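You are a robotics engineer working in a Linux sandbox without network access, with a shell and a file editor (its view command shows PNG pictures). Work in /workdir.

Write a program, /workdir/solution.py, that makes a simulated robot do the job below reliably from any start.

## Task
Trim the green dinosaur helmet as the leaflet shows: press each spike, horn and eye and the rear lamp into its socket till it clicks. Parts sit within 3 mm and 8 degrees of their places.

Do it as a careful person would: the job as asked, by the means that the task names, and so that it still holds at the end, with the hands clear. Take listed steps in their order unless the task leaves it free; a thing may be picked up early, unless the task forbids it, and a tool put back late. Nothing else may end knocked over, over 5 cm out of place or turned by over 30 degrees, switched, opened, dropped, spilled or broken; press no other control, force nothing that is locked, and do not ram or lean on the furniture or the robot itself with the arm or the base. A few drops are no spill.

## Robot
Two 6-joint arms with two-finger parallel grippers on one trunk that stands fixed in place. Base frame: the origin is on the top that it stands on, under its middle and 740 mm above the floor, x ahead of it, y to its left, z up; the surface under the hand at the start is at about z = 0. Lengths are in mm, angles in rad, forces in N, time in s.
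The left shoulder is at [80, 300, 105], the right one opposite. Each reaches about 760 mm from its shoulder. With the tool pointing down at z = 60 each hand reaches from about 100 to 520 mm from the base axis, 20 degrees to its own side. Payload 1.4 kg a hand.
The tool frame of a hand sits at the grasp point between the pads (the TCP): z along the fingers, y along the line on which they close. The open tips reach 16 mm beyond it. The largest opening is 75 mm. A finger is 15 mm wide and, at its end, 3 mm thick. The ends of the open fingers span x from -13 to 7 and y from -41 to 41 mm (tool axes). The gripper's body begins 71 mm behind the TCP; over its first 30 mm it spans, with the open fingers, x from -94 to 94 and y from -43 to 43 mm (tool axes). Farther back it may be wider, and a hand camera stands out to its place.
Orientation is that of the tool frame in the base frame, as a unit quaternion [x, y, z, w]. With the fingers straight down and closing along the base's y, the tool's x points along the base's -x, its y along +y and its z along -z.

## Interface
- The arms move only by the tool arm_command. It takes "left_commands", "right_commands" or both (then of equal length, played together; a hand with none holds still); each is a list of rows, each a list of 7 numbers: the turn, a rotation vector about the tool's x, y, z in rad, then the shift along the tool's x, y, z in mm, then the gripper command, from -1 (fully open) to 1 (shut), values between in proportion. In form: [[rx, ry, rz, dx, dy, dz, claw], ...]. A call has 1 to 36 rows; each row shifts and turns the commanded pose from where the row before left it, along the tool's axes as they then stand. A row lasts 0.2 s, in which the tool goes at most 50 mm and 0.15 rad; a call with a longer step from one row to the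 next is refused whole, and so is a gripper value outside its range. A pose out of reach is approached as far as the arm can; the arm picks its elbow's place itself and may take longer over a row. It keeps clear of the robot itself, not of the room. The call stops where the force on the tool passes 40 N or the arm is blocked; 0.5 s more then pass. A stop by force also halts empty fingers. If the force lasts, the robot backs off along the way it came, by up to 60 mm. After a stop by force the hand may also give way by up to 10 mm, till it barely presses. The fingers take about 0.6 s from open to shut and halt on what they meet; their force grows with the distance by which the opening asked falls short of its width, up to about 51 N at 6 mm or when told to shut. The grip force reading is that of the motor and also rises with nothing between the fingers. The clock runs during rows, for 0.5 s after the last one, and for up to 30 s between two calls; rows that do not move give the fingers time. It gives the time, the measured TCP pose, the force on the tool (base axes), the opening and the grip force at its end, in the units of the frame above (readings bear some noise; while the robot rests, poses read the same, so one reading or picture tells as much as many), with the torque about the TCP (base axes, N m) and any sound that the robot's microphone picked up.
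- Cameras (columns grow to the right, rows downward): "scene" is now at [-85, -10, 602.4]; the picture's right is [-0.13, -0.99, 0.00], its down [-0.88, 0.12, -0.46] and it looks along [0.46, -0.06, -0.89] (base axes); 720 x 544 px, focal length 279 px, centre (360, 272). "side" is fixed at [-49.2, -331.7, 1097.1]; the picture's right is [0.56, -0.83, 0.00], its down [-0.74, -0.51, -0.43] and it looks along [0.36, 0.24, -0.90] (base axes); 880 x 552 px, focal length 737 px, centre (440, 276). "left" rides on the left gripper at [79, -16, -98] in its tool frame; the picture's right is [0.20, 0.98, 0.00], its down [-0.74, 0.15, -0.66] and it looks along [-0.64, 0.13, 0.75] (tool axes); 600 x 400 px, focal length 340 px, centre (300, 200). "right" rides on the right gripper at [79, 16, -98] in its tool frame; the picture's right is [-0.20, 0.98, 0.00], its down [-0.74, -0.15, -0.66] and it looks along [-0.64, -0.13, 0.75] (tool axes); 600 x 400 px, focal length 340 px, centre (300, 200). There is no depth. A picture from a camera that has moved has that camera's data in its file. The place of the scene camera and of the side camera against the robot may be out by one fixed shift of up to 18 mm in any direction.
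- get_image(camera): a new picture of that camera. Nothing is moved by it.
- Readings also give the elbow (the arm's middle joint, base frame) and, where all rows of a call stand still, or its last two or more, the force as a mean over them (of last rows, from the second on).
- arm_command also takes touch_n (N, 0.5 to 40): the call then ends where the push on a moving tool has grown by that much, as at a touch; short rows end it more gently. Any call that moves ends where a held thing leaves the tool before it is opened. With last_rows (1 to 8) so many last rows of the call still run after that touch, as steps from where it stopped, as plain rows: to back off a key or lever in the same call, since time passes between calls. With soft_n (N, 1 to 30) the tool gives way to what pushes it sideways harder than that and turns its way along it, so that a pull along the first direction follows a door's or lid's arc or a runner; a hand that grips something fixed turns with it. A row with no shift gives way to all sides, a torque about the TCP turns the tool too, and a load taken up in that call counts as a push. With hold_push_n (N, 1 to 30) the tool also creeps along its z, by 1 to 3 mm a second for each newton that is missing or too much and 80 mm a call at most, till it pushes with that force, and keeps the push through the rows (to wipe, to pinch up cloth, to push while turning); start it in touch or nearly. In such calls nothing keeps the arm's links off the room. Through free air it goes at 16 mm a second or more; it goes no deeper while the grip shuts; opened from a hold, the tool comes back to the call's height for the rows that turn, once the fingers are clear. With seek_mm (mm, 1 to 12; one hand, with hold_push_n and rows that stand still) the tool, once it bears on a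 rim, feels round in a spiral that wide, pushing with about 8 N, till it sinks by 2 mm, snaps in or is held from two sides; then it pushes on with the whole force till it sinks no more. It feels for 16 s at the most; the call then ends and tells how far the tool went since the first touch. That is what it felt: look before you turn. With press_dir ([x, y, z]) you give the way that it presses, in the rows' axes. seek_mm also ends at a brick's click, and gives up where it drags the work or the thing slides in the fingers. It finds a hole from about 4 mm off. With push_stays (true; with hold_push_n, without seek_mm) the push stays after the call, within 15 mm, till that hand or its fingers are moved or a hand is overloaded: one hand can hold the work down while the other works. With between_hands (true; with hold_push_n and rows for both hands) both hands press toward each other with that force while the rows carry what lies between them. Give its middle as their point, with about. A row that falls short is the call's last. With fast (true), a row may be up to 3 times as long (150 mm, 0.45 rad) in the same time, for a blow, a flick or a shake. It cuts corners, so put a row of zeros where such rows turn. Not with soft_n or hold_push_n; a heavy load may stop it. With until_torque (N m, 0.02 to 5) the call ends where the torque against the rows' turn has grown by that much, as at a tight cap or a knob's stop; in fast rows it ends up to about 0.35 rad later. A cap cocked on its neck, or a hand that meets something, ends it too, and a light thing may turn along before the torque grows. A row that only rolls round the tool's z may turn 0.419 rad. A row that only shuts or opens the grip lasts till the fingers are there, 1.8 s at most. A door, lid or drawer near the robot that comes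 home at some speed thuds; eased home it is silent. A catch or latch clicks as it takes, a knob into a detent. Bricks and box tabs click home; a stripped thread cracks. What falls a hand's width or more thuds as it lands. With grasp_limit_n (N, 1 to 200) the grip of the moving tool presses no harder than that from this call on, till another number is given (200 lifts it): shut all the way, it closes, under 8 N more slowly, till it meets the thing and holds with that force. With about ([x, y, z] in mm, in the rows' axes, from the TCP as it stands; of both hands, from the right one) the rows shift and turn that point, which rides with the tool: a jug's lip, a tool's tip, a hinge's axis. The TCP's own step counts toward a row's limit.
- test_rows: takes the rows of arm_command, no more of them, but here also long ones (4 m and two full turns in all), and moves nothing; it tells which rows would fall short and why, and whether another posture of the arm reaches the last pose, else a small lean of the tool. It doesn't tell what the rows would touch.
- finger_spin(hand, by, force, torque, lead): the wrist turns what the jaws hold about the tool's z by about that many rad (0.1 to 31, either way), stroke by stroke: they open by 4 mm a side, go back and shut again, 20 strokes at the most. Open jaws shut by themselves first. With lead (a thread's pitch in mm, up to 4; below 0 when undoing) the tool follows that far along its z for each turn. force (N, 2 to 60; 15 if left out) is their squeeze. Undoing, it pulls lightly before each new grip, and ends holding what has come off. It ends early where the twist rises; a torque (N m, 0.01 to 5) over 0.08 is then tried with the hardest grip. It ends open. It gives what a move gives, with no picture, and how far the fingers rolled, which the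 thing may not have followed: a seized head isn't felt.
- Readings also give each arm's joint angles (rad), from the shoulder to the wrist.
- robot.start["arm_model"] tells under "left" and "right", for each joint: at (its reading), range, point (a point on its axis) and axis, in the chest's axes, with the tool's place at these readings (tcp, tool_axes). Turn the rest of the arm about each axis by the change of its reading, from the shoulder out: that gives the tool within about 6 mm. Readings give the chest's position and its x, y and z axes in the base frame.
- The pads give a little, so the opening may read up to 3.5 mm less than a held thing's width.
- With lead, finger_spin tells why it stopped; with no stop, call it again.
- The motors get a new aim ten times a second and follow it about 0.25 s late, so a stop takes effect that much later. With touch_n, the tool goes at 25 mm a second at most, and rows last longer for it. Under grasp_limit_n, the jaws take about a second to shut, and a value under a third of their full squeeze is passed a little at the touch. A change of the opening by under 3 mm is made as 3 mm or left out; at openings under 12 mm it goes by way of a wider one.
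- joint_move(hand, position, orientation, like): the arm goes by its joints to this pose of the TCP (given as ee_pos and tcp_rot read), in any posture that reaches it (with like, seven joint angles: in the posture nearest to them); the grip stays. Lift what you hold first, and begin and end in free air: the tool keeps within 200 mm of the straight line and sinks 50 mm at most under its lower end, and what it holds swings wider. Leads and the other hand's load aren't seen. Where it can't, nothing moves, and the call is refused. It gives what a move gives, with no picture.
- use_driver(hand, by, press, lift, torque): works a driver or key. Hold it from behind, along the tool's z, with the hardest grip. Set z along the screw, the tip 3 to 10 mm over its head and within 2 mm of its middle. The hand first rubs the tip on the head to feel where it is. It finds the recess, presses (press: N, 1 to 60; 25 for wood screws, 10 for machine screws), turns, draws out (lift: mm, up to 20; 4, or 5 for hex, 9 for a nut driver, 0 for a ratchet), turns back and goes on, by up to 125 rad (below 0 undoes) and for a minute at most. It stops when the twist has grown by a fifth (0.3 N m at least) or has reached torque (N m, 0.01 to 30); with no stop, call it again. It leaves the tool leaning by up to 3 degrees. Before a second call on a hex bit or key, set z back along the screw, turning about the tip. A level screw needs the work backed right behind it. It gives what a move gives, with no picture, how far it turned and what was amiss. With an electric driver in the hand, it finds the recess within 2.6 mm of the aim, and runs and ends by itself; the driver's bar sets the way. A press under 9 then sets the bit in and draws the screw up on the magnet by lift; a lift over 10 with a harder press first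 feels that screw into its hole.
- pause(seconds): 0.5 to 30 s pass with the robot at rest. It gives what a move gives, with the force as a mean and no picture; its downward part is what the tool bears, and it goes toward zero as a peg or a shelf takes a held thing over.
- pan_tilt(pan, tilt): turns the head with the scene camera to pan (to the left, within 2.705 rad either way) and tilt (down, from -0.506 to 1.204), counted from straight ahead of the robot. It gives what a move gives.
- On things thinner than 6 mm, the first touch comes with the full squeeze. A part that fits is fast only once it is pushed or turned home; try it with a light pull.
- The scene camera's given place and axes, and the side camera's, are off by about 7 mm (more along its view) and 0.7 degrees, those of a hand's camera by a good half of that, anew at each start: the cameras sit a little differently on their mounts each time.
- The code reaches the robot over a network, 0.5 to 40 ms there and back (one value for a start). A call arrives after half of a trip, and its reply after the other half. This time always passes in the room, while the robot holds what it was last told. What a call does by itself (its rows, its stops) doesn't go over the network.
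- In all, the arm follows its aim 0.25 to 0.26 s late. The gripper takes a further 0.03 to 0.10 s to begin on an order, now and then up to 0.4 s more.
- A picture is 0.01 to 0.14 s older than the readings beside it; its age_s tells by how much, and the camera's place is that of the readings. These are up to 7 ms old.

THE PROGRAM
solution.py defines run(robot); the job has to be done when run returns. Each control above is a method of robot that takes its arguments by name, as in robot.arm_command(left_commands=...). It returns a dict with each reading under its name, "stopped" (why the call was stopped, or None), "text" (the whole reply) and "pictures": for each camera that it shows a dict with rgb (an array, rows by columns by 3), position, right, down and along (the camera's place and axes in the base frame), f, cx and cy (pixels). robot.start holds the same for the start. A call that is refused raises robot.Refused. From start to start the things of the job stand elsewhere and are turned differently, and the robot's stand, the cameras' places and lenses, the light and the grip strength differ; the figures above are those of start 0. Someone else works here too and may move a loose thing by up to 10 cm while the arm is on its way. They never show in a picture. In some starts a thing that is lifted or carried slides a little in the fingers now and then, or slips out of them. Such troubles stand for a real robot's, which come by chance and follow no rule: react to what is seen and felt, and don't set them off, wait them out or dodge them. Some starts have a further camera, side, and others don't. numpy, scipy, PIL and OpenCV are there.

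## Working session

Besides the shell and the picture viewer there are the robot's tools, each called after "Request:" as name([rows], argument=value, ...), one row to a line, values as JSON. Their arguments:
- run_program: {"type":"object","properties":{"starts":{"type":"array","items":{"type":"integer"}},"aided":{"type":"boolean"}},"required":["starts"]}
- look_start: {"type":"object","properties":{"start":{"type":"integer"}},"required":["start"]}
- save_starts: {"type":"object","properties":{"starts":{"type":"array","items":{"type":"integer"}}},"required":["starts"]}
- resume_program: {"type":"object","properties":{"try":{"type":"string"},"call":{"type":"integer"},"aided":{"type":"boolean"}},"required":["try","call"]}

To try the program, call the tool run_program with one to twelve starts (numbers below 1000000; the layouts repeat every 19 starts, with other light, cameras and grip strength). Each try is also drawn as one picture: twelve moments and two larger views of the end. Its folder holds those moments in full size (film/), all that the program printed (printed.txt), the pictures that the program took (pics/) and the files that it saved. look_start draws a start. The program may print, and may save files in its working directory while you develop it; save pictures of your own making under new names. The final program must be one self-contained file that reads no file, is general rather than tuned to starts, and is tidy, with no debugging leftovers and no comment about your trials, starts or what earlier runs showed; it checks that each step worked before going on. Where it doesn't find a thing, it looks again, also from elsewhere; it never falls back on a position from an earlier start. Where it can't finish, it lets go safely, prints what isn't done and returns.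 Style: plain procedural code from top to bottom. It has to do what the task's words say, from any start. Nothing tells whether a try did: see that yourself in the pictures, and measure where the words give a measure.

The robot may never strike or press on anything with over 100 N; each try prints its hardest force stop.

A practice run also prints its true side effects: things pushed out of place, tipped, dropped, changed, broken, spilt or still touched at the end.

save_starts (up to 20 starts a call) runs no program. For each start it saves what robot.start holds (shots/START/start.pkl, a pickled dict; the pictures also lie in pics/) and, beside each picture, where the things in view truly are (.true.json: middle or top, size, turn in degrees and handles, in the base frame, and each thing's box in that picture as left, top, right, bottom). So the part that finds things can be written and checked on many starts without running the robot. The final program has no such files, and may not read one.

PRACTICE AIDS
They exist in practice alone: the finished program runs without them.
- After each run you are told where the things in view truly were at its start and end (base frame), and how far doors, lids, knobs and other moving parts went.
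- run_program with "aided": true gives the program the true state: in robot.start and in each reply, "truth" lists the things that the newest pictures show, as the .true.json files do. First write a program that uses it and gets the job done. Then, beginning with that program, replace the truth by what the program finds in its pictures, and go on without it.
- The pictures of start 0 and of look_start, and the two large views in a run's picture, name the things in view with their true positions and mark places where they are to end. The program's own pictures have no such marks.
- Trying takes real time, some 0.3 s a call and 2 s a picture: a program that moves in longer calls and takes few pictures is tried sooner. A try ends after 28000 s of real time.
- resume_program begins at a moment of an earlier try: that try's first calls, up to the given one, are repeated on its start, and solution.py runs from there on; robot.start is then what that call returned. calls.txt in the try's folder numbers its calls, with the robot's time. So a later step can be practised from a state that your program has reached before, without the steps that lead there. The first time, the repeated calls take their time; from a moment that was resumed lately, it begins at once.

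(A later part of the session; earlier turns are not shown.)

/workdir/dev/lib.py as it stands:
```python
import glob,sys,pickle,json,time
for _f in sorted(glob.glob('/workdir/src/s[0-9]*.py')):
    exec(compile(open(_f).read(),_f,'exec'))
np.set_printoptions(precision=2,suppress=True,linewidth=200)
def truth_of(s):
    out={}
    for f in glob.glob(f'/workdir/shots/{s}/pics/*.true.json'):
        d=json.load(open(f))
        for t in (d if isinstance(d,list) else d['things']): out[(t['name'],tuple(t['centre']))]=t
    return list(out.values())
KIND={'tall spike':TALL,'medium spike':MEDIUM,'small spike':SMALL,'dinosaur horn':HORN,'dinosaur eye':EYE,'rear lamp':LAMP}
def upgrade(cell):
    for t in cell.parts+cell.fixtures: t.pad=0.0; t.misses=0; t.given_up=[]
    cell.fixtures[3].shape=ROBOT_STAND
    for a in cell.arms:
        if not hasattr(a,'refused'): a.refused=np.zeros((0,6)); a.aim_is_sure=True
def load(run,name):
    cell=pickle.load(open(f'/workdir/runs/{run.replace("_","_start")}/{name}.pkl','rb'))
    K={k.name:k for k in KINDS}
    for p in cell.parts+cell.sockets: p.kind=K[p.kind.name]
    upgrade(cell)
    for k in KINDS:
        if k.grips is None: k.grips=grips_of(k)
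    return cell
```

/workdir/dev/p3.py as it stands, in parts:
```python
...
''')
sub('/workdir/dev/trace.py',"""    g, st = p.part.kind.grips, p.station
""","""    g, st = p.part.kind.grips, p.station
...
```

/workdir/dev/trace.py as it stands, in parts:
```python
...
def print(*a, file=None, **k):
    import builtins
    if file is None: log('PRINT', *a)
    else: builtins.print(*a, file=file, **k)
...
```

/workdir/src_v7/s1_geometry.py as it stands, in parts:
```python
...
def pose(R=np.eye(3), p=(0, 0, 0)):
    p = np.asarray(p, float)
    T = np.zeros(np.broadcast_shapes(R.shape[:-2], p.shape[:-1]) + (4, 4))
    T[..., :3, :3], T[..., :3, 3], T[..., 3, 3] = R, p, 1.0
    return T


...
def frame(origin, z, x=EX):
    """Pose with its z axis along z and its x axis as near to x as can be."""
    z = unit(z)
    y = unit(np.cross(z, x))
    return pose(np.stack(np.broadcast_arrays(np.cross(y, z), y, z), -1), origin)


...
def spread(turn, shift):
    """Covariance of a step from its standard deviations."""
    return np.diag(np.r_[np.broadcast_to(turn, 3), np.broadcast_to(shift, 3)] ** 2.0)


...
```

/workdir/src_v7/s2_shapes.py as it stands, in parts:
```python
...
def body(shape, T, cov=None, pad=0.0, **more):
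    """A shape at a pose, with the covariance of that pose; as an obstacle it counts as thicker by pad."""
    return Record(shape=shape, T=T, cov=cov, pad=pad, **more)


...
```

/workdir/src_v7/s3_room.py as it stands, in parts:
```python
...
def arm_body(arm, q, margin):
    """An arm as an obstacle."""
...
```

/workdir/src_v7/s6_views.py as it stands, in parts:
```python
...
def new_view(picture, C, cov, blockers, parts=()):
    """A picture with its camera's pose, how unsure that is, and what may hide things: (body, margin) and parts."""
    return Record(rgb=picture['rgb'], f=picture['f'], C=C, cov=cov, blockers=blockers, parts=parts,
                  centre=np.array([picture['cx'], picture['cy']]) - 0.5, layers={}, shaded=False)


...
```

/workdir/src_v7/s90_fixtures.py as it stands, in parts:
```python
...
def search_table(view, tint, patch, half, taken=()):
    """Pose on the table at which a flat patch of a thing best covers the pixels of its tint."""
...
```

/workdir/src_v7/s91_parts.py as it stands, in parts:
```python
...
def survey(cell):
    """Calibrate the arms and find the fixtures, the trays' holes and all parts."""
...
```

```bash
cd /workdir; cat > /tmp/a.py <<'E'
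import sys; sys.path.insert(0,'dev')
from lib import *
import os
for s in range(19):
    t=truth_of(s)
    h=[x for x in t if 'helmet' in x['name']]
    print(s,[(x['centre'],x['yaw']) for x in h],[(x['name'],x['centre'],x['yaw']) for x in t if x['name'] not in KIND and 'helmet' not in x['name']])
for d in sorted(glob.glob('runs/0[23]*_start*/survey.pkl')):
    try:
        c=pickle.load(open(d,'rb'))
    except Exception as e: continue
    y=lambda T:np.degrees(np.arctan2(T[1,0],T[0,0]))
    print(d[5:17], 'first %.1f final %.1f'%(y(c.helmet.first_T),y(c.helmet.T)), (c.helmet.T-c.helmet.first_T)[:2,3].round(0), [sum(s.thing is c.helmet for s in a.sights) for a in c.arms],[[sum(s.thing is t for s in a.sights) for t in c.trays] for a in c.arms])
E
OMP_NUM_THREADS=1 python /tmp/a.py | cut -c1-200
```

```text
0 [([370.0, -120.0, 78.0], -90.0)] [('leaflet', [643.0, -367.0, 133.0], -96.0)]
1 [([370.0, -120.0, 78.0], -90.0)] [('leaflet', [630.0, -371.0, 133.0], -92.0)]
2 [([370.0, -170.0, 78.0], -90.0)] [('leaflet', [615.0, -446.0, 133.0], -91.0)]
3 [([320.0, -170.0, 78.0], -90.0)] [('leaflet', [553.0, -517.0, 133.0], -105.0)]
4 [([370.0, -170.0, 78.0], -90.0)] [('leaflet', [614.0, -547.0, 133.0], -90.0)]
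5 [([370.0, -170.0, 78.0], -90.0)] [('leaflet', [639.0, -413.0, 133.0], -94.0)]
6 [([270.0, -170.0, 78.0], -90.0)] [('leaflet', [530.0, -474.0, 133.0], -95.0)]
7 [([370.0, -219.0, 78.0], -90.0)] [('leaflet', [610.0, -576.0, 133.0], -91.0)]
8 [([270.0, -120.0, 78.0], -90.0)] [('leaflet', [540.0, -415.0, 133.0], -99.0)]
9 [([370.0, -120.0, 78.0], -90.0)] [('leaflet', [609.0, -469.0, 133.0], -88.0)]
10 [([370.0, -220.0, 78.0], -90.0)] [('leaflet', [639.0, -467.0, 133.0], -101.0)]
11 [([320.0, -170.0, 78.0], -90.0)] [('leaflet', [593.0, -465.0, 133.0], -96.0)]
12 [([370.0, -120.0, 78.0], -90.0)] [('leaflet', [649.0, -293.0, 133.0], -99.0)]
13 [([370.0, -120.0, 78.0], -90.0)] [('leaflet', [651.0, -454.0, 133.0], -99.0)]
14 [([370.0, -120.0, 78.0], -90.0)] [('leaflet', [612.0, -480.0, 133.0], -104.0)]
15 [([370.0, -220.0, 78.0], -90.0)] [('leaflet', [646.0, -521.0, 133.0], -99.0)]
16 [([370.0, -170.0, 78.0], -90.0)] [('leaflet', [629.0, -449.0, 133.0], -93.0)]
17 [([370.0, -120.0, 78.0], -90.0)] [('leaflet', [635.0, -437.0, 133.0], -96.0)]
18 [([370.0, -220.0, 78.0], -90.0)] [('leaflet', [618.0, -536.0, 133.0], -89.0)]
025_start1/s first -0.9 final -0.2 [-28.  10.] [8, 8] [[2, 1], [1, 2]]
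026_start21/ first -0.1 final -0.0 [9. 3.] [7, 8] [[2, 1], [1, 2]]
026_start23/ first 0.2 final -0.1 [10.  3.] [8, 7] [[2, 1], [1, 2]]
026_start28/ first -0.4 final 0.2 [-27.   3.] [7, 8] [[1, 1], [1, 2]]
026_start29/ first 0.3 final -0.1 [  9. -10.] [7, 7] [[1, 1], [1, 2]]
026_start33/ first 0.2 final -0.7 [-21.   4.] [7, 8] [[1, 1], [3, 1]]
026_start34/ first 0.7 final -0.0 [-6. -2.] [7, 7] [[2, 1], [0, 1]]
026_start35/ first -0.3 final -0.6 [  8. -15.] [7, 7] [[1, 1], [1, 2]]
026_start36/ first -0.0 final -0.6 [-9. 13.] [7, 8] [[1, 1], [1, 2]]
026_start37/ first -0.1 final -0.3 [-14. -12.] [7, 7] [[2, 1], [0, 2]]
026_start41/ first 0.4 final -0.2 [-13.   6.] [7, 6] [[2, 1], [1, 3]]
026_start46/ first -0.2 final -0.3 [ -6. -15.] [7, 6] [[3, 0], [1, 2]]
026_start49/ first -0.2 final -0.7 [ 2. 14.] [8, 6] [[2, 1], [1, 2]]
028_start42/ first 0.4 final 0.3 [ -9. -11.] [7, 7] [[0, 1], [1, 1]]
028_start47/ first -0.2 final 0.1 [-10.   4.] [7, 8] [[2, 1], [1, 2]]
028_start53/ first -0.3 final 0.0 [-23.   0.] [8, 7] [[3, 1], [0, 2]]
028_start55/ first 0.0 final -0.5 [-3. 12.] [8, 8] [[1, 1], [1, 2]]
028_start60/ first 0.8 final -0.1 [-5.  2.] [8, 6] [[2, 1], [1, 2]]
028_start68/ first 0.1 final -0.6 [-2. 12.] [8, 7] [[4, 1], [1, 2]]
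030_start38/ first -0.0 final 0.6 [ 1. -7.] [7, 8] [[1, 1], [1, 1]]
030_start39/ first 0.0 final -0.1 [-26.  11.] [9, 8] [[1, 1], [1, 2]]
030_start40/ first 0.3 final 0.5 [-18. -12.] [7, 8] [[1, 1], [1, 1]]
030_start43/ first -0.2 final -0.5 [-8.  1.] [7, 8] [[2, 1], [1, 3]]
030_start44/ first -0.0 final 0.0 [-8.  7.] [8, 4] [[2, 1], [0, 1]]
030_start45/ first -0.2 final -0.0 [-20.  -1.] [7, 7] [[3, 1], [0, 2]]
030_start48/ first -28.3 final -28.3 [0. 0.] [0, 0] [[1, 0], [0, 2]]
030_start52/ first 0.5 final -0.7 [-19.   9.] [9, 8] [[1, 1], [1, 2]]
030_start54/ first -0.6 final -0.6 [ 1. -8.] [7, 8] [[2, 1], [1, 2]]
030_start65/ first -0.6 final -0.4 [-20.   8.] [8, 5] [[2, 1], [1, 3]]
030_start79/ first -0.5 final -0.4 [-1. -3.] [8, 6] [[2, 0], [1, 2]]
030_start87/ first 0.4 final -0.5 [-10.   4.] [8, 7] [[2, 1], [0, 2]]
```

```bash
cd /workdir; cat src/s6_views.py; cat runs/030_start48/pics/007_scene.json; grep -n "def new_cell\|def new_arm\|def run" -A22 src/s93_job.py src/s4_motion.py | head -90
```

```text
# ---------------------------------------------------------------- pictures

def camera_mount(side, errors):
    right, down, along = [(0.2035 * side, 0.979, 0), (-0.738, 0.1535 * side, -0.657), (-0.6435, 0.134 * side, 0.754)]
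    return nudged(frame((78.6, -16.3 * side, -98.0), along, right), errors[..., 6:12])


def camera_pose(side, q, errors):
    chain = Record(side=side, base=calibrated_base(side, errors))
    return forward(chain, q + joint_errors(side, q, errors))[0] @ camera_mount(side, errors)


def hidden(eye, points, obstacles, margin=0.0, short=3.0, beyond=False):
    """Which points an obstacle hides from the eye (or, with beyond, also backs)."""
    blocked = np.zeros(len(points), bool)
    eye = np.broadcast_to(eye, points.shape)
    for thing in obstacles:
        local = inv(thing.T)
        start, end = apply(local, eye), apply(local, points)
        for piece in solids(thing.shape):
            middle = (piece.points.min(0) + piece.points.max(0)) / 2
            near = norm(np.cross(middle - start, unit(end - start))) < norm(piece.points - middle).max() + margin
            if near.any():
                slope = (end - start)[near] @ piece.normals.T + 1e-9
                cross = (piece.reach + margin - start[near] @ piece.normals.T) / slope
                enter, leave = np.where(slope < 0, cross, 0).max(1), np.where(slope > 0, cross, 9).min(1)
                blocked[near] |= enter < np.minimum(leave, 9 if beyond else 1 - short / norm(end - start)[near])
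    return blocked


def hidden_share(eyes, points, obstacles):
    """For each eye, the share of the points that it can't see."""
    rays = np.repeat(eyes, len(points), 0), np.tile(points, (len(eyes), 1))
    return hidden(*rays, obstacles).reshape(len(eyes), -1).mean(1)


def best_eye(arm, target, eyes, costs, obstacles, room, roll=None):
    """Tool pose that puts the hand's camera at the cheapest eye for which there is room; its cost."""
    over_fingers = rot(EX, -0.17 - 25 / norm(eyes - target).mean())
    rolls = pose(rot(EZ, np.arange(20) * np.pi / 10) @ over_fingers) @ inv(camera_mount(arm.side, arm.errors))
    tools = frame(eyes, target - eyes, (1, 0.3, 0.01))[:, None] @ rolls
    q = inverse(arm, tools)
    effort = norm((q - true_joints(arm)) * JOINT_LEVERS) / 1200 if roll is None else 0.4 * abs(q[..., 5] - roll)
    usable = (joint_margin(arm, q) > 0.08) & (q[..., 2] > 0.55) & (eyes[:, None, 2] > 60)
    costs = np.where(usable, costs[:, None] + effort, np.inf).ravel()
    order = np.argsort(costs)[:np.isfinite(costs).sum()]
    for first in range(0, len(order), 150):
        batch = order[first:first + 150]
        free = batch[arm_clearance(arm, q.reshape(-1, 6)[batch], tool_balls(arm), obstacles, room + 1) > room]
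        if len(free):
            return tools.reshape(-1, 4, 4)[free[0]], costs[free[0]]
    return None, np.inf


def viewpoint(cell, arm, target, direction, distance, room=25.0, subject=None, roll=None):
    """Tool pose from which the hand's camera has a free sight of the target from about that direction; its cost."""
    obstacles = obstacles_for(cell, arm)
    scatter = np.linspace(0, 1.2, 320)
    directions = unit(unit(direction) + cell.random.normal(0, 1, (320, 3)) * scatter[:, None])
    stretch = 0.9 + cell.random.uniform(0, 1, 320) * np.maximum(0.6 * scatter, 0.25)
    eyes = target + (distance * stretch)[:, None] * directions
    rim = np.r_[[(0, 0, 0)], 14 * np.eye(3), -14 * np.eye(3)[:2]]
    blocked = hidden_share(eyes, target + rim, [thing for thing in obstacles if thing is not subject])
    costs = 2.5 * norm(directions - unit(direction)) + 2 * np.maximum(stretch - 1.15, 0) + 4 * blocked
    return best_eye(arm, target, eyes, costs, obstacles, room, roll)


def arm_in_sight(arm, q):
    """The hand and the rest of an arm as they block a camera's sight."""
    return body(hand_shape(arm.opening), forward(arm, q)[0]), body(arm_body(arm, q, 0.0).shape[1:], np.eye(4))


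def new_view(picture, C, cov, blockers, parts=()):
    """A picture with its camera's pose, how unsure that is, and what may hide things: (body, margin) and parts."""
    return Record(rgb=picture['rgb'], f=picture['f'], C=C, cov=cov, blockers=blockers, parts=parts,
                  centre=np.array([picture['cx'], picture['cy']]) - 0.5, layers={}, shaded=False)


def covered(view, points, but=None, by_parts=True):
    """Which points something other than that thing hides."""
    blocked = ~in_picture(view, project(view, points))
    for other, margin in view.blockers + [(part, 0.5) for part in view.parts if by_parts and part.T is not None]:
        if other is not but and not blocked.all():
            blocked[~blocked] = hidden(view.C[:3, 3], points[~blocked], [other], margin, 0.5 if margin > 0 else 4.0)
    return blocked


def footprint(view, thing):
    """The pixels that a thing covers."""
    mask = np.zeros(view.rgb.shape[:2], np.uint8)
    for piece in solids(thing.shape):
        ends = apply(thing.T, piece.edges.reshape(-1, 3)).reshape(-1, 2, 3)
        points = np.linspace(ends[:, 0], ends[:, 1], 9).reshape(-1, 3)
        points = points[apply(inv(view.C), points)[:, 2] > 40]
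        if len(points):
            cv2.fillConvexPoly(mask, cv2.convexHull(np.int32(project(view, points))), 1)
    return mask


def project(view, points):
    local = apply(inv(view.C), points)
    return local[..., :2] / np.maximum(local[..., 2:], 1.0) * view.f + view.centre


def in_picture(view, pixels, border=3):
    return ((pixels > border) & (pixels < np.array(view.rgb.shape[1::-1]) - 1 - border)).all(-1)


def on_level(view, pixels, z):
    """Where the rays through the pixels come down to that height."""
    rays = np.insert((np.asarray(pixels) - view.centre) / view.f, 2, 1.0, axis=-1) @ view.C[:3, :3].T
    return view.C[:3, 3] + rays * (z - view.C[2, 3]) / np.minimum(rays[..., 2:], -1e-3)


def sample(image, pixels):
    places = pixels.reshape(-1, pixels.shape[-2], 2).astype(np.float32)
    values = cv2.remap(image, places, None, cv2.INTER_LINEAR, borderMode=cv2.BORDER_REPLICATE)
    return values.reshape(pixels.shape[:-1] + image.shape[2:])
{"position": [-78.7, -20.9, 609.8], "right": [-0.2487, -0.9686, 0.0], "down": [-0.8145, 0.2091, -0.5412], "along": [0.5242, -0.1346, -0.8409], "f": 346.8, "cx": 360.0, "cy": 272.0, "age_s": 0.024}src/s93_job.py:104:def run(robot):
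src/s93_job.py-105-    cell = Record(robot=robot, arms=[new_arm(name, robot.start) for name in SIDES], fixtures=[], clicked=False,
src/s93_job.py-106-                  setbacks=0, random=np.random.default_rng(0),
src/s93_job.py-107-                  sockets=[Record(kind=kind, T=T @ pose(p=SEAT * EZ)) for kind, T in STEPS],
src/s93_job.py-108-                  parts=[body(kind.shape, None, kind=kind, socket=None, last_place=None, misses=0, given_up=[])
src/s93_job.py-109-                         for kind, _ in STEPS])
src/s93_job.py-110-    try:
src/s93_job.py-111-        survey(cell)
src/s93_job.py-112-        for kind in KINDS:
src/s93_job.py-113-            if not fit_kind(cell, kind):
src/s93_job.py-114-                break
src/s93_job.py-115-    except Setback as setback:
src/s93_job.py-116-        print('Stopping:', setback)
src/s93_job.py-117-    finish(cell)
--
src/s4_motion.py:17:def new_arm(name, reply):
src/s4_motion.py-18-    arm = Record(name=name, side=SIDES[name], base=mounted(SIDES[name]).base, aim=None, claw=-1.0, way_up=EZ,
src/s4_motion.py-19-                 errors=ERRORS_USUAL, errors_cov=np.diag(ERRORS_SPREAD ** 2), sights=[], held=None, sees_held=False,
src/s4_motion.py-20-                 droop=np.zeros(6), drag=USUAL_DRAG, aim_is_sure=False, refused=np.zeros((0, 6)))
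src/s4_motion.py-21-    take_reading(arm, reply)
src/s4_motion.py-22-    return arm
src/s4_motion.py-23-
src/s4_motion.py-24-
src/s4_motion.py-25-def take_reading(arm, reply):
src/s4_motion.py-26-    """The tool's pose reads more steadily than the joints do, so it is used to sharpen them."""
src/s4_motion.py-27-    q, chain = np.delete(np.array(reply[arm.name + '_joint angles'], float), 2), mounted(arm.side)
src/s4_motion.py-28-    read = pose(Rotation.from_quat(reply[arm.name + '_tcp_rot']).as_matrix(), reply[arm.name + '_ee_pos'])
src/s4_motion.py-29-    scale = np.repeat((1.0, 0.01), 3)
src/s4_motion.py-30-    slopes = np.r_[scale[:, None] * jacobian(chain, q), np.eye(6)]
src/s4_motion.py-31-    arm.q = q + np.linalg.pinv(slopes)[:, :6] @ (scale * step_between(forward(chain, q)[0], read))
src/s4_motion.py-32-    arm.opening = reply[arm.name + '_grip_width']
src/s4_motion.py-33-
src/s4_motion.py-34-
src/s4_motion.py-35-def gravity_torques(side, q):
src/s4_motion.py-36-    """Rough torque of the arm's own weight about each joint, in N m."""
src/s4_motion.py-37-    T, links = forward(mounted(side), q)
src/s4_motion.py-38-    shoulder, elbow, bend, wrist = np.moveaxis(links, -2, 0)
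src/s4_motion.py-39-    masses = [(1.3, (shoulder + elbow) / 2), (1.3, (elbow + bend) / 2), (0.7, (bend + wrist) / 2),
```

View /workdir/runs/030_start48/pics/007_scene.png

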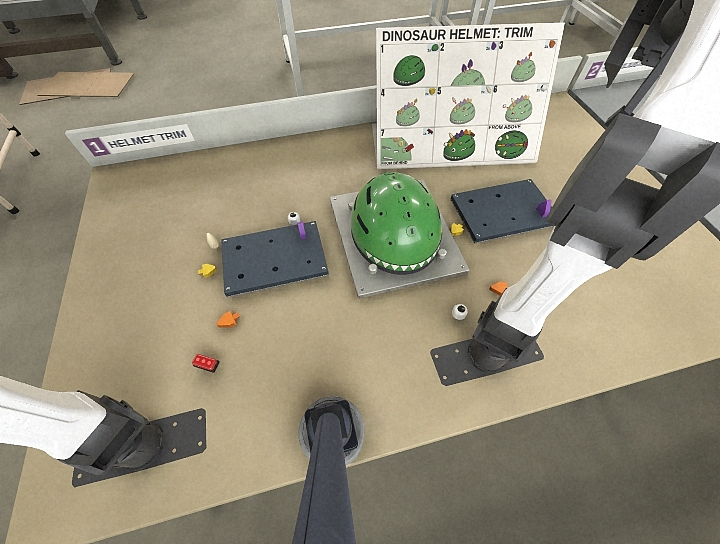

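```bash
cd /workdir; cat > dev/h1.py <<'E'
import sys; sys.path.insert(0,'/workdir/dev')
from lib import *
y=lambda T:np.degrees(np.arctan2(T[1,0],T[0,0]))
rnd=np.random.default_rng(1)
for d in sorted(glob.glob('runs/0[23]*_start*/survey.pkl'))[int(sys.argv[1])::2]:
    d=d[:-11]; c=load(d[5:].replace('_start','_'),'survey')
    f=[f for f in sorted(glob.glob(d+'/pics/*_scene.png')) if '/000_' not in f][0]
    pic=json.load(open(f[:-3]+'json')); pic['rgb']=cv2.imread(f)[:,:,::-1].copy()
    blockers=[(arm_body(arm,PARK,0.0),5.0) for arm in c.arms]
    view=new_view(pic,frame(pic['position'],pic['along'],pic['right']),spread(0.012,11.0),blockers,[])
    t0=time.time()
    T,cover=search_table(view,'green',pose(p=(8,0,75)),(95,80))
    out=[]
    for yaw in np.arange(-180,180,10):
        fd=fit(view,body(HELMET,pose(rot(EZ,np.radians(yaw)),T[:3,3]),spread((0.002,0.002,0.07),(12,12,0.5))),rnd,800)
        out.append((round(fd.score,2),round(y(fd.T))))
    out.sort(reverse=True)
    good=[o for o in out if abs(o[1])<4]; bad=[o for o in out if abs(o[1])>=4]
    print(d[5:],'search %.0f %.2f'%(y(T),cover),[(float(a),b) for a,b in good],'bad',[(float(a),b) for a,b in bad[:2]],'%.1fs'%(time.time()-t0),flush=True)
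E
export OMP_NUM_THREADS=1; (python dev/h1.py 0 > /tmp/h0 2>&1 & python dev/h1.py 1 > /tmp/h1 2>&1; wait); cat /tmp/h0 /tmp/h1
```

```text
025_start1 search -6 0.76 [(0.64, -1), (0.64, -1), (0.64, -1), (0.64, -1), (0.64, -1)] bad [(0.36, 180), (0.35, 180)] 2.5s
026_start23 search -12 0.63 [(0.62, 0), (0.62, 0), (0.61, 1), (0.61, 0), (0.61, 0)] bad [(0.35, -180), (0.34, -180)] 2.0s
026_start29 search 0 0.64 [(0.69, 0), (0.69, 0), (0.69, 0), (0.69, 0), (0.69, 0)] bad [(0.38, -179), (0.37, -180)] 2.6s
026_start34 search 12 0.65 [(0.68, 1), (0.68, 1), (0.68, 1), (0.67, 1), (0.67, 1)] bad [(0.36, -179), (0.36, -179)] 2.6s
026_start36 search 12 0.70 [(0.66, 0), (0.66, 0), (0.66, 0), (0.66, 0), (0.66, 0)] bad [(0.4, 180), (0.4, -180)] 2.2s
026_start41 search -18 0.70 [(0.66, 1), (0.66, 1), (0.66, 0), (0.66, 0), (0.66, 0)] bad [(0.4, -179), (0.39, -180)] 2.1s
026_start49 search -24 0.64 [(0.67, 0), (0.67, 0), (0.67, 0), (0.67, 0), (0.67, 0)] bad [(0.4, -180), (0.4, -180)] 2.0s
028_start47 search 18 0.71 [(0.69, 0), (0.69, 0), (0.69, 0), (0.69, 0), (0.69, 0)] bad [(0.38, 180), (0.38, 180)] 2.6s
028_start55 search -6 0.67 [(0.66, 0), (0.66, 0), (0.66, 0), (0.66, 0), (0.66, 0)] bad [(0.39, -180), (0.39, -180)] 2.6s
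028_start68 search -6 0.72 [(0.66, 0), (0.66, 0), (0.65, 0), (0.65, 0), (0.65, 0)] bad [(0.36, -179), (0.36, -179)] 3.5s
030_start39 search -12 0.66 [(0.67, 0), (0.67, 0), (0.67, 0), (0.67, 0), (0.67, 0)] bad [(0.38, -179), (0.24, 179)] 2.6s
030_start43 search -12 0.70 [(0.62, 0), (0.62, 0), (0.62, 0), (0.62, 0), (0.62, 0)] bad [(0.24, 178), (0.23, 179)] 2.3s
030_start45 search -12 0.71 [(0.68, 0), (0.68, 0), (0.68, 0), (0.68, 0), (0.68, 0)] bad [(0.37, -180), (0.37, -180)] 2.5s
030_start52 search 18 0.67 [(0.63, 0), (0.63, 0), (0.63, 0), (0.63, 0), (0.63, 0)] bad [(0.37, -179), (0.36, -179)] 2.1s
030_start65 search 0 0.69 [(0.64, -1), (0.64, -1), (0.64, -1), (0.63, -1), (0.63, -1)] bad [(0.35, 180), (0.35, 180)] 2.4s
030_start87 search -6 0.67 [(0.6, 1), (0.6, 1), (0.6, 0), (0.6, 0), (0.59, 0)] bad [(0.35, -179), (0.35, -179)] 2.3s
026_start21 search 0 0.65 [(0.66, 0), (0.66, 0), (0.66, 0), (0.66, 0), (0.66, 0)] bad [(0.37, -180), (0.37, -180)] 2.4s
026_start28 search -12 0.69 [(0.65, 0), (0.64, 0), (0.64, 0), (0.64, 0), (0.64, 0)] bad [(0.38, 180), (0.38, -180)] 2.3s
026_start33 search -6 0.68 [(0.62, 0), (0.62, 0), (0.62, 0), (0.62, 0), (0.62, 0)] bad [(0.38, -180), (0.37, -180)] 2.0s
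026_start35 search -6 0.70 [(0.61, 0), (0.61, 0), (0.61, 0), (0.61, 0), (0.61, 0)] bad [(0.19, 179), (0.19, 150)] 2.5s
026_start37 search -18 0.62 [(0.63, 0), (0.63, 0), (0.63, 0), (0.63, 0), (0.63, 0)] bad [(0.38, -179), (0.38, -179)] 2.0s
026_start46 search -18 0.70 [(0.64, 0), (0.63, 0), (0.63, 0), (0.63, 0), (0.63, 0)] bad [(0.37, 180), (0.37, -180)] 2.2s
028_start42 search 18 0.69 [(0.68, 0), (0.68, 0), (0.68, 0), (0.68, 0), (0.68, 0)] bad [(0.38, -179), (0.38, -179)] 2.6s
028_start53 search -12 0.68 [(0.68, 0), (0.68, 0), (0.68, 0), (0.68, 0), (0.68, 0)] bad [(0.4, -180), (0.4, -180)] 2.3s
028_start60 search -12 0.63 [(0.67, 1), (0.67, 1), (0.67, 1), (0.67, 1), (0.67, 1)] bad [(0.37, -179), (0.22, 179)] 2.7s
030_start38 search -18 0.74 [(0.66, 0), (0.65, 0), (0.65, 0), (0.65, 0), (0.65, 0)] bad [(0.35, -180), (0.35, -180)] 2.4s
030_start40 search -6 0.79 [(0.65, 0), (0.65, 0), (0.65, 0), (0.65, 0), (0.65, 0)] bad [(0.39, -179), (0.38, -179)] 2.4s
030_start44 search 0 0.64 [(0.64, 0), (0.64, 0), (0.64, 0), (0.64, 0), (0.64, 0)] bad [(0.35, 180), (0.35, -180)] 2.5s
030_start48 search -24 0.61 [(0.67, 0), (0.67, 0), (0.67, 0), (0.67, 0), (0.67, 0)] bad [(0.41, -180), (0.4, -180)] 2.2s
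030_start54 search -18 0.75 [(0.61, 0), (0.61, 0), (0.61, 0), (0.61, -1), (0.6, -1)] bad [(0.37, 180), (0.37, 179)] 2.1s
030_start79 search -18 0.72 [(0.62, 0), (0.62, 0), (0.62, 0), (0.62, 0), (0.62, -1)] bad [(0.35, 180), (0.35, 180)] 2.4s
```

```bash
cd /workdir; cat src/s92_handle.py src/s93_job.py
```

```text
# ---------------------------------------------------------------- picking up
# arm.in_hand is the held part's pose in the tool's frame as last seen; arm.gripped is what it was when the fingers shut.

HELD_SPREAD = spread((0.015, 0.05, 0.015), (1.6, 0.3, 1.6))


def glide(cell, arm, goal, pace=6.0, free=True):
    """Move straight to a tool pose that is near."""
    T = tool_pose(arm)
    path = joints_for(arm, nudged(T, np.linspace(0, 1, 9)[1:, None] * step_between(T, goal)))
    if np.isnan(path).any():
        raise Setback('a pose is out of reach')
    follow(cell, arm, path, pace, free)


def settle(cell, arm, goal):
    """Glide to a pose and make up for the joints that stuck; gives what is left to go."""
    for _ in range(4):
        glide(cell, arm, goal)
        miss = norm(step_between(tool_pose(arm), goal)[3:])
        if miss < 1.1:
            break
    return miss


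def anchor(cell, arm, view, thing, least_score):
    """Fit a thing in a close view and shift the arm's foot so that the hand stands to it as it is seen to.

    Gives whether the thing was there, or None where the view can't tell.
    """
    before, found = view.C, fit(view, thing, cell.random, 700)
    if found.count < 25:
        return None
    if found.score > least_score:
        adopt(view, thing, found)
        correction = view.C @ inv(before)
        arm.base, view.hand.T = correction @ arm.base, correction @ view.hand.T
    return bool(found.score > least_score)


def close_look(cell, arm, fixtures, doubt=1.0):
    """A view that is placed by those of the fixtures that it shows. The helmet may have turned between its posts."""
    view = look(cell, arm)
    view.cov, view.placed, view.shaded = view.cov + doubt ** 2 * spread(0.008, 2.0), False, True
    for thing in fixtures:
        known = body(thing.shape, thing.T, spread(0.001, 0.3), stands_for=thing)
        if thing is cell.helmet:
            known.trim = trim(cell)
            swing = lever(view.C[:3, 3] - thing.T[:3, 3])[:, 2] * 0.012
            view.cov = view.cov + np.outer(swing, swing)
        view.placed |= bool(anchor(cell, arm, view, known, 0.33 if len(fixtures) == 1 else 0.45))
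    return view


def between_pads(arm, in_hand):
    """The nearest pose in the hand that the pads allow: they square a part up, but it may slide along them."""
    planned = inv(arm.held.kind.grips.T[arm.grip])
    return nudged(planned, step_between(planned, in_hand) * (0, 1, 0, 1, 0, 1))


def holds_well(arm):
    return -4.5 < arm.opening - arm.held.kind.grips.width[arm.grip] < 2.0


def see_held(cell, arm, view):
    """Measure how the part sits in the hand; if it is not about where it was gripped, it has slid."""
    if not holds_well(arm):
        raise Setback(f'the {arm.held.kind.name} has slipped')
    part, turn = arm.held, block_diag(*[view.hand.T[:3, :3]] * 2)
    own, fits = Record(**{**vars(view), 'cov': spread(0.002, 0.4), 'shaded': True}), []
    in_view = hidden(view.C[:3, 3], apply(view.hand.T @ arm.in_hand, part.kind.probes), trim(cell)).mean() < 0.2
    for doubt in (1.0, 2.5, 5.0) if in_view else (1.0,):
        cov = spread((1, doubt, 1), (doubt, 1, doubt)) @ HELD_SPREAD
        part.T, part.cov = view.hand.T @ arm.gripped, turn @ cov @ turn.T
        fits.append(fit(own, part, cell.random, int(500 * doubt)))
        if fits[-1].score > 0.62 or fits[-1].count < 15:
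            break
    best = int(np.argmax([found.score - 0.11 * k for k, found in enumerate(fits)]))
    arm.sees_held = fits[best].score > 0.42 + 0.07 * best
    if arm.sees_held:
        arm.in_hand = inv(view.hand.T) @ fits[best].T
        arm.gripped = between_pads(arm, arm.in_hand) if best else arm.gripped
    part.T = view.hand.T @ arm.in_hand


def widest_opening(cell, arm, part, tool, width):
    """As much room for the part as its neighbours leave."""
    q, obstacles = joints_for(arm, tool), surroundings(cell, part)
    for gap, need in ((8.0, 2.0), (6.5, 2.0), (5.0, 2.0), (FINGER_GAP, -1.5)):
        if clearance(*arm_balls(arm, q, grip_balls(arm, width, gap)), obstacles, floor=-FAR) > need:
            return width + 2 * gap
    return width + 5.0


def confirm_place(cell, arm, part, least_score):
    if anchor(cell, arm, close_look(cell, arm, cell.trays), part, least_score) is False:
        raise Setback(f'the {part.kind.name} is not where it was')


def pick(cell, plan):
    arm, part, grips = plan.arm, plan.part, plan.part.kind.grips
    part.T, grip, width = plan.start, grips.T[plan.grip], grips.width[plan.grip]
    park(cell, other_arm(cell, arm))
    opening = widest_opening(cell, arm, part, part.T @ grip, width)
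    above = way_out(arm, part.T @ grip, EZ, hand_balls(arm.side, opening), obstacles_for(cell, arm))
    height = np.clip(4.0 * (len(above) - 1), HOVER, 48.0)
    travel(cell, arm, shifted(part.T @ grip, height * EZ), opening=opening, onward=height)
    part.cov, part.checked = spread((0.025, 0.025, 0.06), (2.5, 2.5, 0.7)), False
    confirm_place(cell, arm, part, 0.45)
    glide(cell, arm, shifted(part.T @ grip, 13.0 * EZ))
    confirm_place(cell, arm, part, 0.42)
    if settle(cell, arm, part.T @ grip) > 4.5:
        raise Setback(f'the fingers do not get down beside the {part.kind.name}')
    in_hand = inv(tool_pose(arm)) @ part.T
    arm.held, arm.grip, arm.failures = part, plan.grip, 0
    arm.gripped = arm.in_hand = between_pads(arm, in_hand)
    set_opening(cell, arm, 0.0)
    if not holds_well(arm):
        set_opening(cell, arm, opening)
        arm.held = None
        raise Setback(f'the {part.kind.name} was not gripped squarely')
    glide(cell, arm, shifted(tool_pose(arm), HOVER * EZ), 8.0)
    see_held(cell, arm, look(cell, arm))


def rate_shoves(cell, arm, part, tries, length):
    """Tool poses with the fingertips behind the part, level ways, worths and gaps for tries of (way, roll, lean)."""
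    points, ways, leans = apply(part.T, part.kind.probes), rot(EZ, tries[:, 0])[:, 0], tries[:, 2:] @ (EX, EY)
    spot, R = points.mean(0) * (1, 1, 0), rot(leans) @ rot(EZ, tries[:, 1]) @ DOWN
    reach, height = (points - spot) @ ways.T, points[:, 2].min() + max(0.5 * np.ptp(points[:, 2]), 6.0)
    tools = pose(R, spot + height * EZ + ways * (reach.min(0) - 13)[:, None] - R @ (-1, 0, 15))
    shifts = [HOVER * EZ + 0 * ways] + [share * (length + 10) * ways for share in (0, 0.3, 0.65, 1)]
    q, balls = np.array([inverse(arm, shifted(tools, shift)) for shift in shifts]), hand_balls(arm.side, 3.0)
    room = room_at(cell, part, np.r_[[spot], spot + length * ways])
    usable = (joint_margin(arm, q).min(0) > 0.05) & (room[1:] > min(room[0] - 3, 30))
    for share in (0.2, 0.6, 1.0):
        usable &= clearance(points + 2 * EZ + share * length * ways[:, None], 0.0, cell.fixtures) > -2
    obstacles = guarded(cell, surroundings(cell, part), 5.0) + [arm_body(other_arm(cell, arm), PARK, 0.0)]
    gaps, costs = np.full(len(tries), -FAR), np.full(len(tries), np.inf)
    if usable.any():
        gaps[usable] = np.minimum(arm_clearance(arm, q[:, usable], balls, obstacles, 8.0, -4.0).min(0),
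                                  arm_clearance(arm, q[:2, usable], balls, [part], 8.0, -4.0).min(0))
        costs[usable] = 6 * posture_cost(arm, q[1, usable])
    remote = np.min([norm((spot + length * ways - each.base[:3, 3])[:, :2]) for each in cell.arms], 0)
    costs += 0.7 * np.ptp(reach, axis=0) + 0.4 * abs(remote - np.clip(remote, 180, 470)) + 8 * norm(leans)
    return tools, ways, room[1:] + 3 * gaps - costs, gaps


def plan_shove(cell, part, length):
    """An arm, its tool pose in the part's frame and the way toward more room; the best tries are varied further."""
    options = []
    for arm in cell.arms:
        tries = cell.random.normal(0, (9, 9, 0.42, 0.42), (4000, 4))
        for _ in range(3):
            tools, ways, worths, gaps = rate_shoves(cell, arm, part, tries, length)
            options += [(worths[k], arm, inv(part.T) @ tools[k], ways[k]) for k in np.flatnonzero(gaps > 0)]
            tries = cell.random.normal(tries[np.argsort(-worths)[:100]].repeat(12, 0), 0.12)
    if not options:
        raise Setback(f'no way to grip or to push the {part.kind.name}')
    return max(options, key=lambda option: option[0])[1:]


def shove(cell, part, length=45.0):
    """Push a part that can't be gripped as it lies toward more room; one that stands on edge falls flat."""
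    arm, behind, way = plan_shove(cell, part, length)
    park(cell, other_arm(cell, arm))
    travel(cell, arm, shifted(part.T @ behind, HOVER * EZ), opening=3.0, onward=HOVER)
    part.cov, part.checked = spread((0.025, 0.025, 0.06), (2.5, 2.5, 0.7)), False
    confirm_place(cell, arm, part, 0.35)
    settle(cell, arm, part.T @ behind)
    end, part.T = shifted(part.T @ behind, (length + 10) * way), shifted(part.T, length * way)
    glide(cell, arm, end, 5.0, free=False)
    ease(cell, arm)
    glide(cell, arm, shifted(tool_pose(arm), HOVER * EZ - 6.0 * way))


# ---------------------------------------------------------------- putting in

def peg_end(arm, goal):
    """Where the end of the held part's peg is, in the frame of its goal."""
    return apply(inv(goal) @ tool_pose(arm) @ arm.in_hand, -PEG * EZ)


def tool_for(arm, goal, place):
    """Tool pose that brings the end of the peg to that place in the frame of its goal."""
    return goal @ pose(p=place + PEG * EZ) @ inv(arm.in_hand)


def watch_pose(cell, arm, goal):
    """Tool pose from which the other hand sees the held part over its hole, across the line of sight of its own."""
    watcher, tool, target = other_arm(cell, arm), tool_for(arm, goal, 3.0 * EZ), goal[:3, 3]
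    sight = unit(target - (tool @ camera_mount(arm.side, arm.errors))[:3, 3])
    directions = unit(cell.random.normal(0, 1, (500, 3)) + 0.7 * goal[:3, 2])
    distances = cell.random.uniform(200, 370, 500)
    eyes = target + distances[:, None] * directions
    blockers = surroundings(cell, arm.held) + list(arm_in_sight(arm, joints_for(arm, tool)))
    costs = distances / 250 + 3 * (directions @ sight) ** 2 + 2 * np.maximum(0.4 - directions @ goal[:3, 2], 0)
    for points in (arm.held.kind.probes, grid((-3, 3), (-2, 2), (-PEG, -5))):
        costs += 2 * hidden_share(eyes, apply(tool @ arm.in_hand, points), blockers)
    seated = arm_body(arm, joints_for(arm, tool_for(arm, goal, -PEG * EZ)), 35.0)
    return best_eye(watcher, target, eyes, costs, obstacles_for(cell, watcher) + [seated], 22.0)


def call_watcher(cell, arm, goal):
    """Bring the other hand's camera near; gives whether that could be done."""
    for _ in range(3):
        watch, cost = watch_pose(cell, arm, goal)
        if cost > 7.0:
            break
        try:
            travel(cell, other_arm(cell, arm), watch, opening=75.0)
            return True
        except Setback as setback:
            print('Looking for another view:', setback)
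    return False


def see_peg(cell, arm, holder, watched, doubt=1.0):
    """Measure the held part against its holder; gives whether the other hand's camera could confirm it."""
    view, part = close_look(cell, arm, [holder], doubt), arm.held
    see_held(cell, arm, view)
    second = close_look(cell, other_arm(cell, arm), [holder]) if watched else view
    if not (view.placed or second.placed):
        raise Setback('the hole is not to be seen')
    if second is view or not second.placed:
        return False
    first, depth = part.T, np.r_[0, 0, 0, 4.0 * unit(part.T[:3, 3] - view.C[:3, 3])]
    part.cov = spread(0.025, 0.9 if view.placed and arm.sees_held else 2.5) + np.outer(depth, depth)
    found = fit(second, part, cell.random, 700)
    if found.count < 20 or found.score < 0.5:
        return False
    adopt(second, part, found, camera=False)
    arm.base = shifted(arm.base, part.T[:3, 3] - first[:3, 3])
    arm.in_hand, arm.sees_held = inv(tool_pose(arm)) @ part.T, True
    return True


def see_landing(cell, arm, holder, goal, watched):
    """Where the peg has got to. An arm that presses on something bends, so its readings don't tell."""
    base = arm.base
    see_peg(cell, arm, holder, watched, doubt=1.8)
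    landing, arm.base = peg_end(arm, goal), base
    return landing


def press(cell, arm, up, depth, force):
    """Aim that much deeper against up, and press with that much more force, unless the part has clicked."""
    take_up(cell, arm)
    q = true_joints(arm)
    deeper = np.linalg.solve(jacobian(arm, q), np.r_[0, 0, 0, -depth * up])
    harder = push_angles(arm, q, (tool_pose(arm) @ arm.in_hand)[:3, 3], -force * up)
    try:
        if not cell.clicked:
            send(cell, arm, arm.aim + np.linspace(0, 1, 4)[1:, None] * (deeper + harder))
    except Setback as setback:
        print('While pressing:', setback)


def ease(cell, arm):
    """Stop pressing."""
    if arm.aim is not None:
        send(cell, arm, np.linspace(arm.aim, arm.q + arm.droop, 4)[1:])


def enter(cell, arm, holder, goal, watched):
    """Lower the peg into its hole.

    Pictures leave the peg's place unsure, above all along a single line of sight. The errors are samples of that
    doubt; each landing on the rim tells how high the rim is and where the hole is not.
    """
    see_peg(cell, arm, holder, watched)
    glide(cell, arm, tool_for(arm, goal, 7.0 * EZ))
    sight = unit((inv(goal) @ tool_pose(arm) @ camera_mount(arm.side, arm.errors))[:3, 3])
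    depth_doubt = 0.7 if see_peg(cell, arm, holder, watched) else 2.2
    errors = cell.random.normal(0, 0.8, (2000, 3)) + depth_doubt * cell.random.standard_t(2.5, (2000, 1)) * sight
    errors = errors[norm(errors) < 16]
    spots = -errors * (1, 1, 0)
    hits = np.exp(-0.5 * (norm(spots[:, None, :2] + errors[:, :2]) / 1.2) ** 2)
    chances, drift = np.ones(len(errors)), np.zeros(3)
    for _ in range(10):
        aim, rim = spots[np.argmax(hits @ chances)], -np.average(errors[:, 2], weights=chances)
        settle(cell, arm, tool_for(arm, goal, aim - drift + (rim + 4.0) * EZ))
        glide(cell, arm, tool_for(arm, goal, aim - drift + (rim - 3.5) * EZ), 5.0, free=False)
        for force, inside in ((3.0, 1.7), (5.0, 4.5)):
            press(cell, arm, goal[:3, 2], 4.0, force)
            landing = see_landing(cell, arm, holder, goal, watched)
            if landing[2] > rim - inside and not cell.clicked:
                break
        else:
            return
        truly = landing + errors
        chances *= (np.exp(-0.5 * (truly[:, 2] / 0.8) ** 2) + 0.02) * (1 - 0.85 * np.exp(-norm(truly[:, :2]) ** 2 / 2))
        drift += 0.4 * np.clip(landing - aim, -3, 3) * (1, 1, 0)
        ease(cell, arm)
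        glide(cell, arm, tool_for(arm, goal, aim - drift + (landing[2] + 7.0) * EZ))
        see_peg(cell, arm, holder, watched)
    raise Setback('the peg did not find its hole')


def open_fingers(cell, arm):
    """Stop pressing and, if the hand is shut, open it as far as there is room."""
    if arm.claw == 1.0:
        ease(cell, arm)
        width = max(arm.opening + 1, arm.held.kind.grips.width[arm.grip])
        set_opening(cell, arm, widest_opening(cell, arm, arm.held, tool_pose(arm), width))


def press_home(cell, arm, goal, watched):
    """Press harder and harder until the part has clicked and stays so with the fingers open.

    Fingertips that bear on the shell keep it from that, so between the tries it is gripped anew, higher up.
    """
    up, rising = goal[:3, 2], (6.0, 4.0, 4.0, 4.0, 4.0) if give(arm, true_joints(arm), goal) < 135 else (17.0,)
    for forces in (rising if tip_level(inv(arm.in_hand)) > -1.0 else (), (8.0, *rising), (8.0, 18.0), (8.0, 22.0)):
        for force in forces:
            press(cell, arm, up, 0.3, force)
        ease(cell, arm)
        if not cell.clicked and see_landing(cell, arm, cell.helmet, goal, watched)[2] > -5.0:
            break
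        place, lack = tool_pose(arm) @ arm.in_hand, TIP_LEVEL - tip_level(inv(arm.in_hand))
        open_fingers(cell, arm)
        if cell.clicked:
            return
        glide(cell, arm, shifted(place @ inv(arm.in_hand), np.clip(lack, 0.5, 7.0) * up))
        arm.gripped = arm.in_hand = between_pads(arm, inv(tool_pose(arm)) @ place)
        set_opening(cell, arm, 0.0)
    raise Setback(f'the {arm.held.kind.name} did not click')


def draw_out(cell, arm, up):
    """Take a part back by small steps: it may yet catch, and the helmet would be lifted by it."""
    ease(cell, arm)
    start = tool_pose(arm)
    for height in (2.0, 5.0, 9.0, 14.0):
        if cell.clicked:
            return
        arm.claw = 1.0
        glide(cell, arm, shifted(start, height * up), free=False)
        if cell.clicked:
            glide(cell, arm, start, free=False)


def seat(cell, arm, station, goal):
    """Bring the held part home: down onto a tray, or into a socket until it clicks."""
    cell.clicked = False
    see_held(cell, arm, close_look(cell, arm, [station.holder]))
    watched = call_watcher(cell, arm, goal)
    try:
        enter(cell, arm, station.holder, goal, watched)
        if station.socket is not None:
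            press_home(cell, arm, goal, watched)
    except Setback:
        draw_out(cell, arm, station.up)
        if not cell.clicked:
            raise
    arm.held.socket = station.socket


def let_go(cell, arm):
    """Open the hand and draw it off the part."""
    open_fingers(cell, arm)
    part, tool = arm.held, tool_pose(arm)
    part.T = tool @ arm.in_hand if part.socket is None else seat_of(cell, part.socket)
    part.cov, part.checked, arm.held = RESTING_SPREAD, False, None
    part.given_up.append((arm.name, arm.grip))
    glide(cell, arm, shifted(tool, HOVER * arm.way_up))


def deliver(cell, plan):
    arm, part, goal, station = plan.arm, plan.part, plan.goal, plan.station
    arm.failures += 1
    park(cell, other_arm(cell, arm))
    travel(cell, arm, shifted(goal, HOVER * station.up) @ inv(arm.in_hand), station.up, onward=HOVER)
    if station.holder is None:
        see_held(cell, arm, close_look(cell, arm, cell.trays + [cell.helmet]))
        glide(cell, arm, shifted(goal, 5.0 * EZ) @ inv(arm.in_hand))
        glide(cell, arm, shifted(goal, -3.0 * EZ) @ inv(arm.in_hand), 3.0, free=False)
        let_go(cell, arm)
    else:
        seat(cell, arm, station, goal)
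        let_go(cell, arm)
        part.T, part.checked = goal, True
    park(cell, other_arm(cell, arm))


def set_down(cell, arm):
    """Put what the hand holds on an open spot, however it sits in the fingers; the hand leans, so a blade falls flat."""
    part, balls = arm.held, tool_balls(arm)
    turns = grid(np.arange(12) * np.pi / 6, (0.0,) if part.kind.round else (-0.7, 0.7))
    R = rot(EZ, turns[:, 0]) @ rot(EX, turns[:, 1]) @ DOWN
    heights = 1.0 - (R[:, 2] @ balls[:, :3].T - balls[:, 3]).min(1)
    tools = pose(R, open_spots(cell, part)[:, None] + heights[:, None] * EZ).reshape(-1, 4, 4)
    park(cell, other_arm(cell, arm))
    q = np.array([inverse(arm, shifted(tools, -back * tools[:, :3, 2])) for back in (0, HOVER)])
    keep = np.flatnonzero(joint_margin(arm, q).min(0) > 0.08)
    if not len(keep):
        raise Setback(f'no spot to put the {part.kind.name} down')
    room = arm_clearance(arm, q[:, keep], balls, obstacles_for(cell, arm), 25.0, -FAR).min(0)
    goal = tools[keep[np.argmax(room - 6 * posture_cost(arm, q[0, keep]))]]
    travel(cell, arm, shifted(goal, -HOVER * goal[:3, 2]), -goal[:3, 2], onward=HOVER)
    glide(cell, arm, goal, 4.0, free=False)
    let_go(cell, arm)
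    lose(part)


# ---------------------------------------------------------------- the job

def open_sockets(cell, kind):
    return [socket for socket in cell.sockets
            if socket.kind is kind and not any(part.socket is socket for part in cell.parts)]


def loose_parts(cell, kind=None):
    return [part for part in cell.parts if part.socket is None and kind in (None, part.kind)]


def next_pair(cell, kind):
    """The part to fit next and its socket, from the pairing that is the cheapest in all."""
    lost = [part for part in lost_parts(cell) if part.last_place is not None or part.kind is kind]
    if lost:
        search(cell, lost, near=lost[0].last_place)
        for part in lost:
            part.last_place = None
    parts, sockets = [part for part in loose_parts(cell, kind) if part.T is not None], open_sockets(cell, kind)
    if not parts:
        raise Setback(f'no loose {kind.name} was found')
    if len(sockets) == 1:
        return parts[0], sockets[0]
    costs = np.array([[getattr(plan_transfer(cell, part, socket), 'cost', 40.0) for socket in sockets] for part in parts])
    p, s = np.unravel_index(np.argmin(1.01 * costs + costs[::-1, ::-1] * (len(parts) - 1)), costs.shape)
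    return parts[p], sockets[s]


def move_part(cell, part, socket):
    """Bring a part one station nearer to its socket."""
    if all(arm.held is not part for arm in cell.arms):
        if not part.checked:
            inspect(cell, part)
        plan, part.misses = plan_transfer(cell, part, socket), part.misses + 1
        if plan is None or part.misses % 5 == 0:
            shove(cell, part)
            return
        pick(cell, plan)
        part.misses = 0
    plan = plan_transfer(cell, part, socket)
    if plan.station is None:
        set_down(cell, plan.arm)
    else:
        deliver(cell, plan)


def free_hands(cell, patience):
    """After a setback: give up a part that is home, gone from the hand, held askew or has failed too often."""
    for arm in cell.arms:
        part = arm.held
        if part is None:
            continue
        if part.socket is not None:
            let_go(cell, arm)
        elif arm.opening < 2.0:
            part.T, arm.held = tool_pose(arm) @ arm.in_hand, None
            lose(part)
        elif not holds_well(arm) or arm.failures >= (patience if arm.sees_held else min(patience, 1)):
            set_down(cell, arm)


def fit_kind(cell, kind):
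    """Fit all parts of a kind; gives whether that was done."""
    cell.setbacks, checks, part, socket = 0, 0, None, None
    for arm in cell.arms:
        arm.refused = arm.refused[:0]
    for _ in range(60):
        try:
            free_hands(cell, patience=3)
            if not open_sockets(cell, kind):
                return True
            if checks < cell.setbacks // 3:
                checks += 1
                if not check_helmet(cell):
                    print('The helmet is not to be found upright.')
                    break
            if part is None or part.socket is not None or part.T is None:
                part, socket = next_pair(cell, kind)
            move_part(cell, part, socket)
        except Setback as setback:
            print('Trying again:', setback)
            cell.setbacks += 1
            if cell.setbacks > 24:
                break
    return not open_sockets(cell, kind)


def finish(cell):
    """Put down what is still held, draw both hands back and tell what isn't done."""
    for _ in range(3):
        try:
            free_hands(cell, patience=0)
            for arm in cell.arms:
                park(cell, arm)
            break
        except Setback as setback:
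            print('While drawing back:', setback)
    missing = [socket.kind.name for kind in KINDS for socket in open_sockets(cell, kind)]
    print('Not fitted: ' + ', '.join(missing) if missing else 'All parts have clicked into their sockets.')


def run(robot):
    cell = Record(robot=robot, arms=[new_arm(name, robot.start) for name in SIDES], fixtures=[], clicked=False,
                  setbacks=0, random=np.random.default_rng(0),
                  sockets=[Record(kind=kind, T=T @ pose(p=SEAT * EZ)) for kind, T in STEPS],
                  parts=[body(kind.shape, None, kind=kind, socket=None, last_place=None, misses=0, given_up=[])
                         for kind, _ in STEPS])
    try:
        survey(cell)
        for kind in KINDS:
            if not fit_kind(cell, kind):
                break
    except Setback as setback:
        print('Stopping:', setback)
    finish(cell)
```

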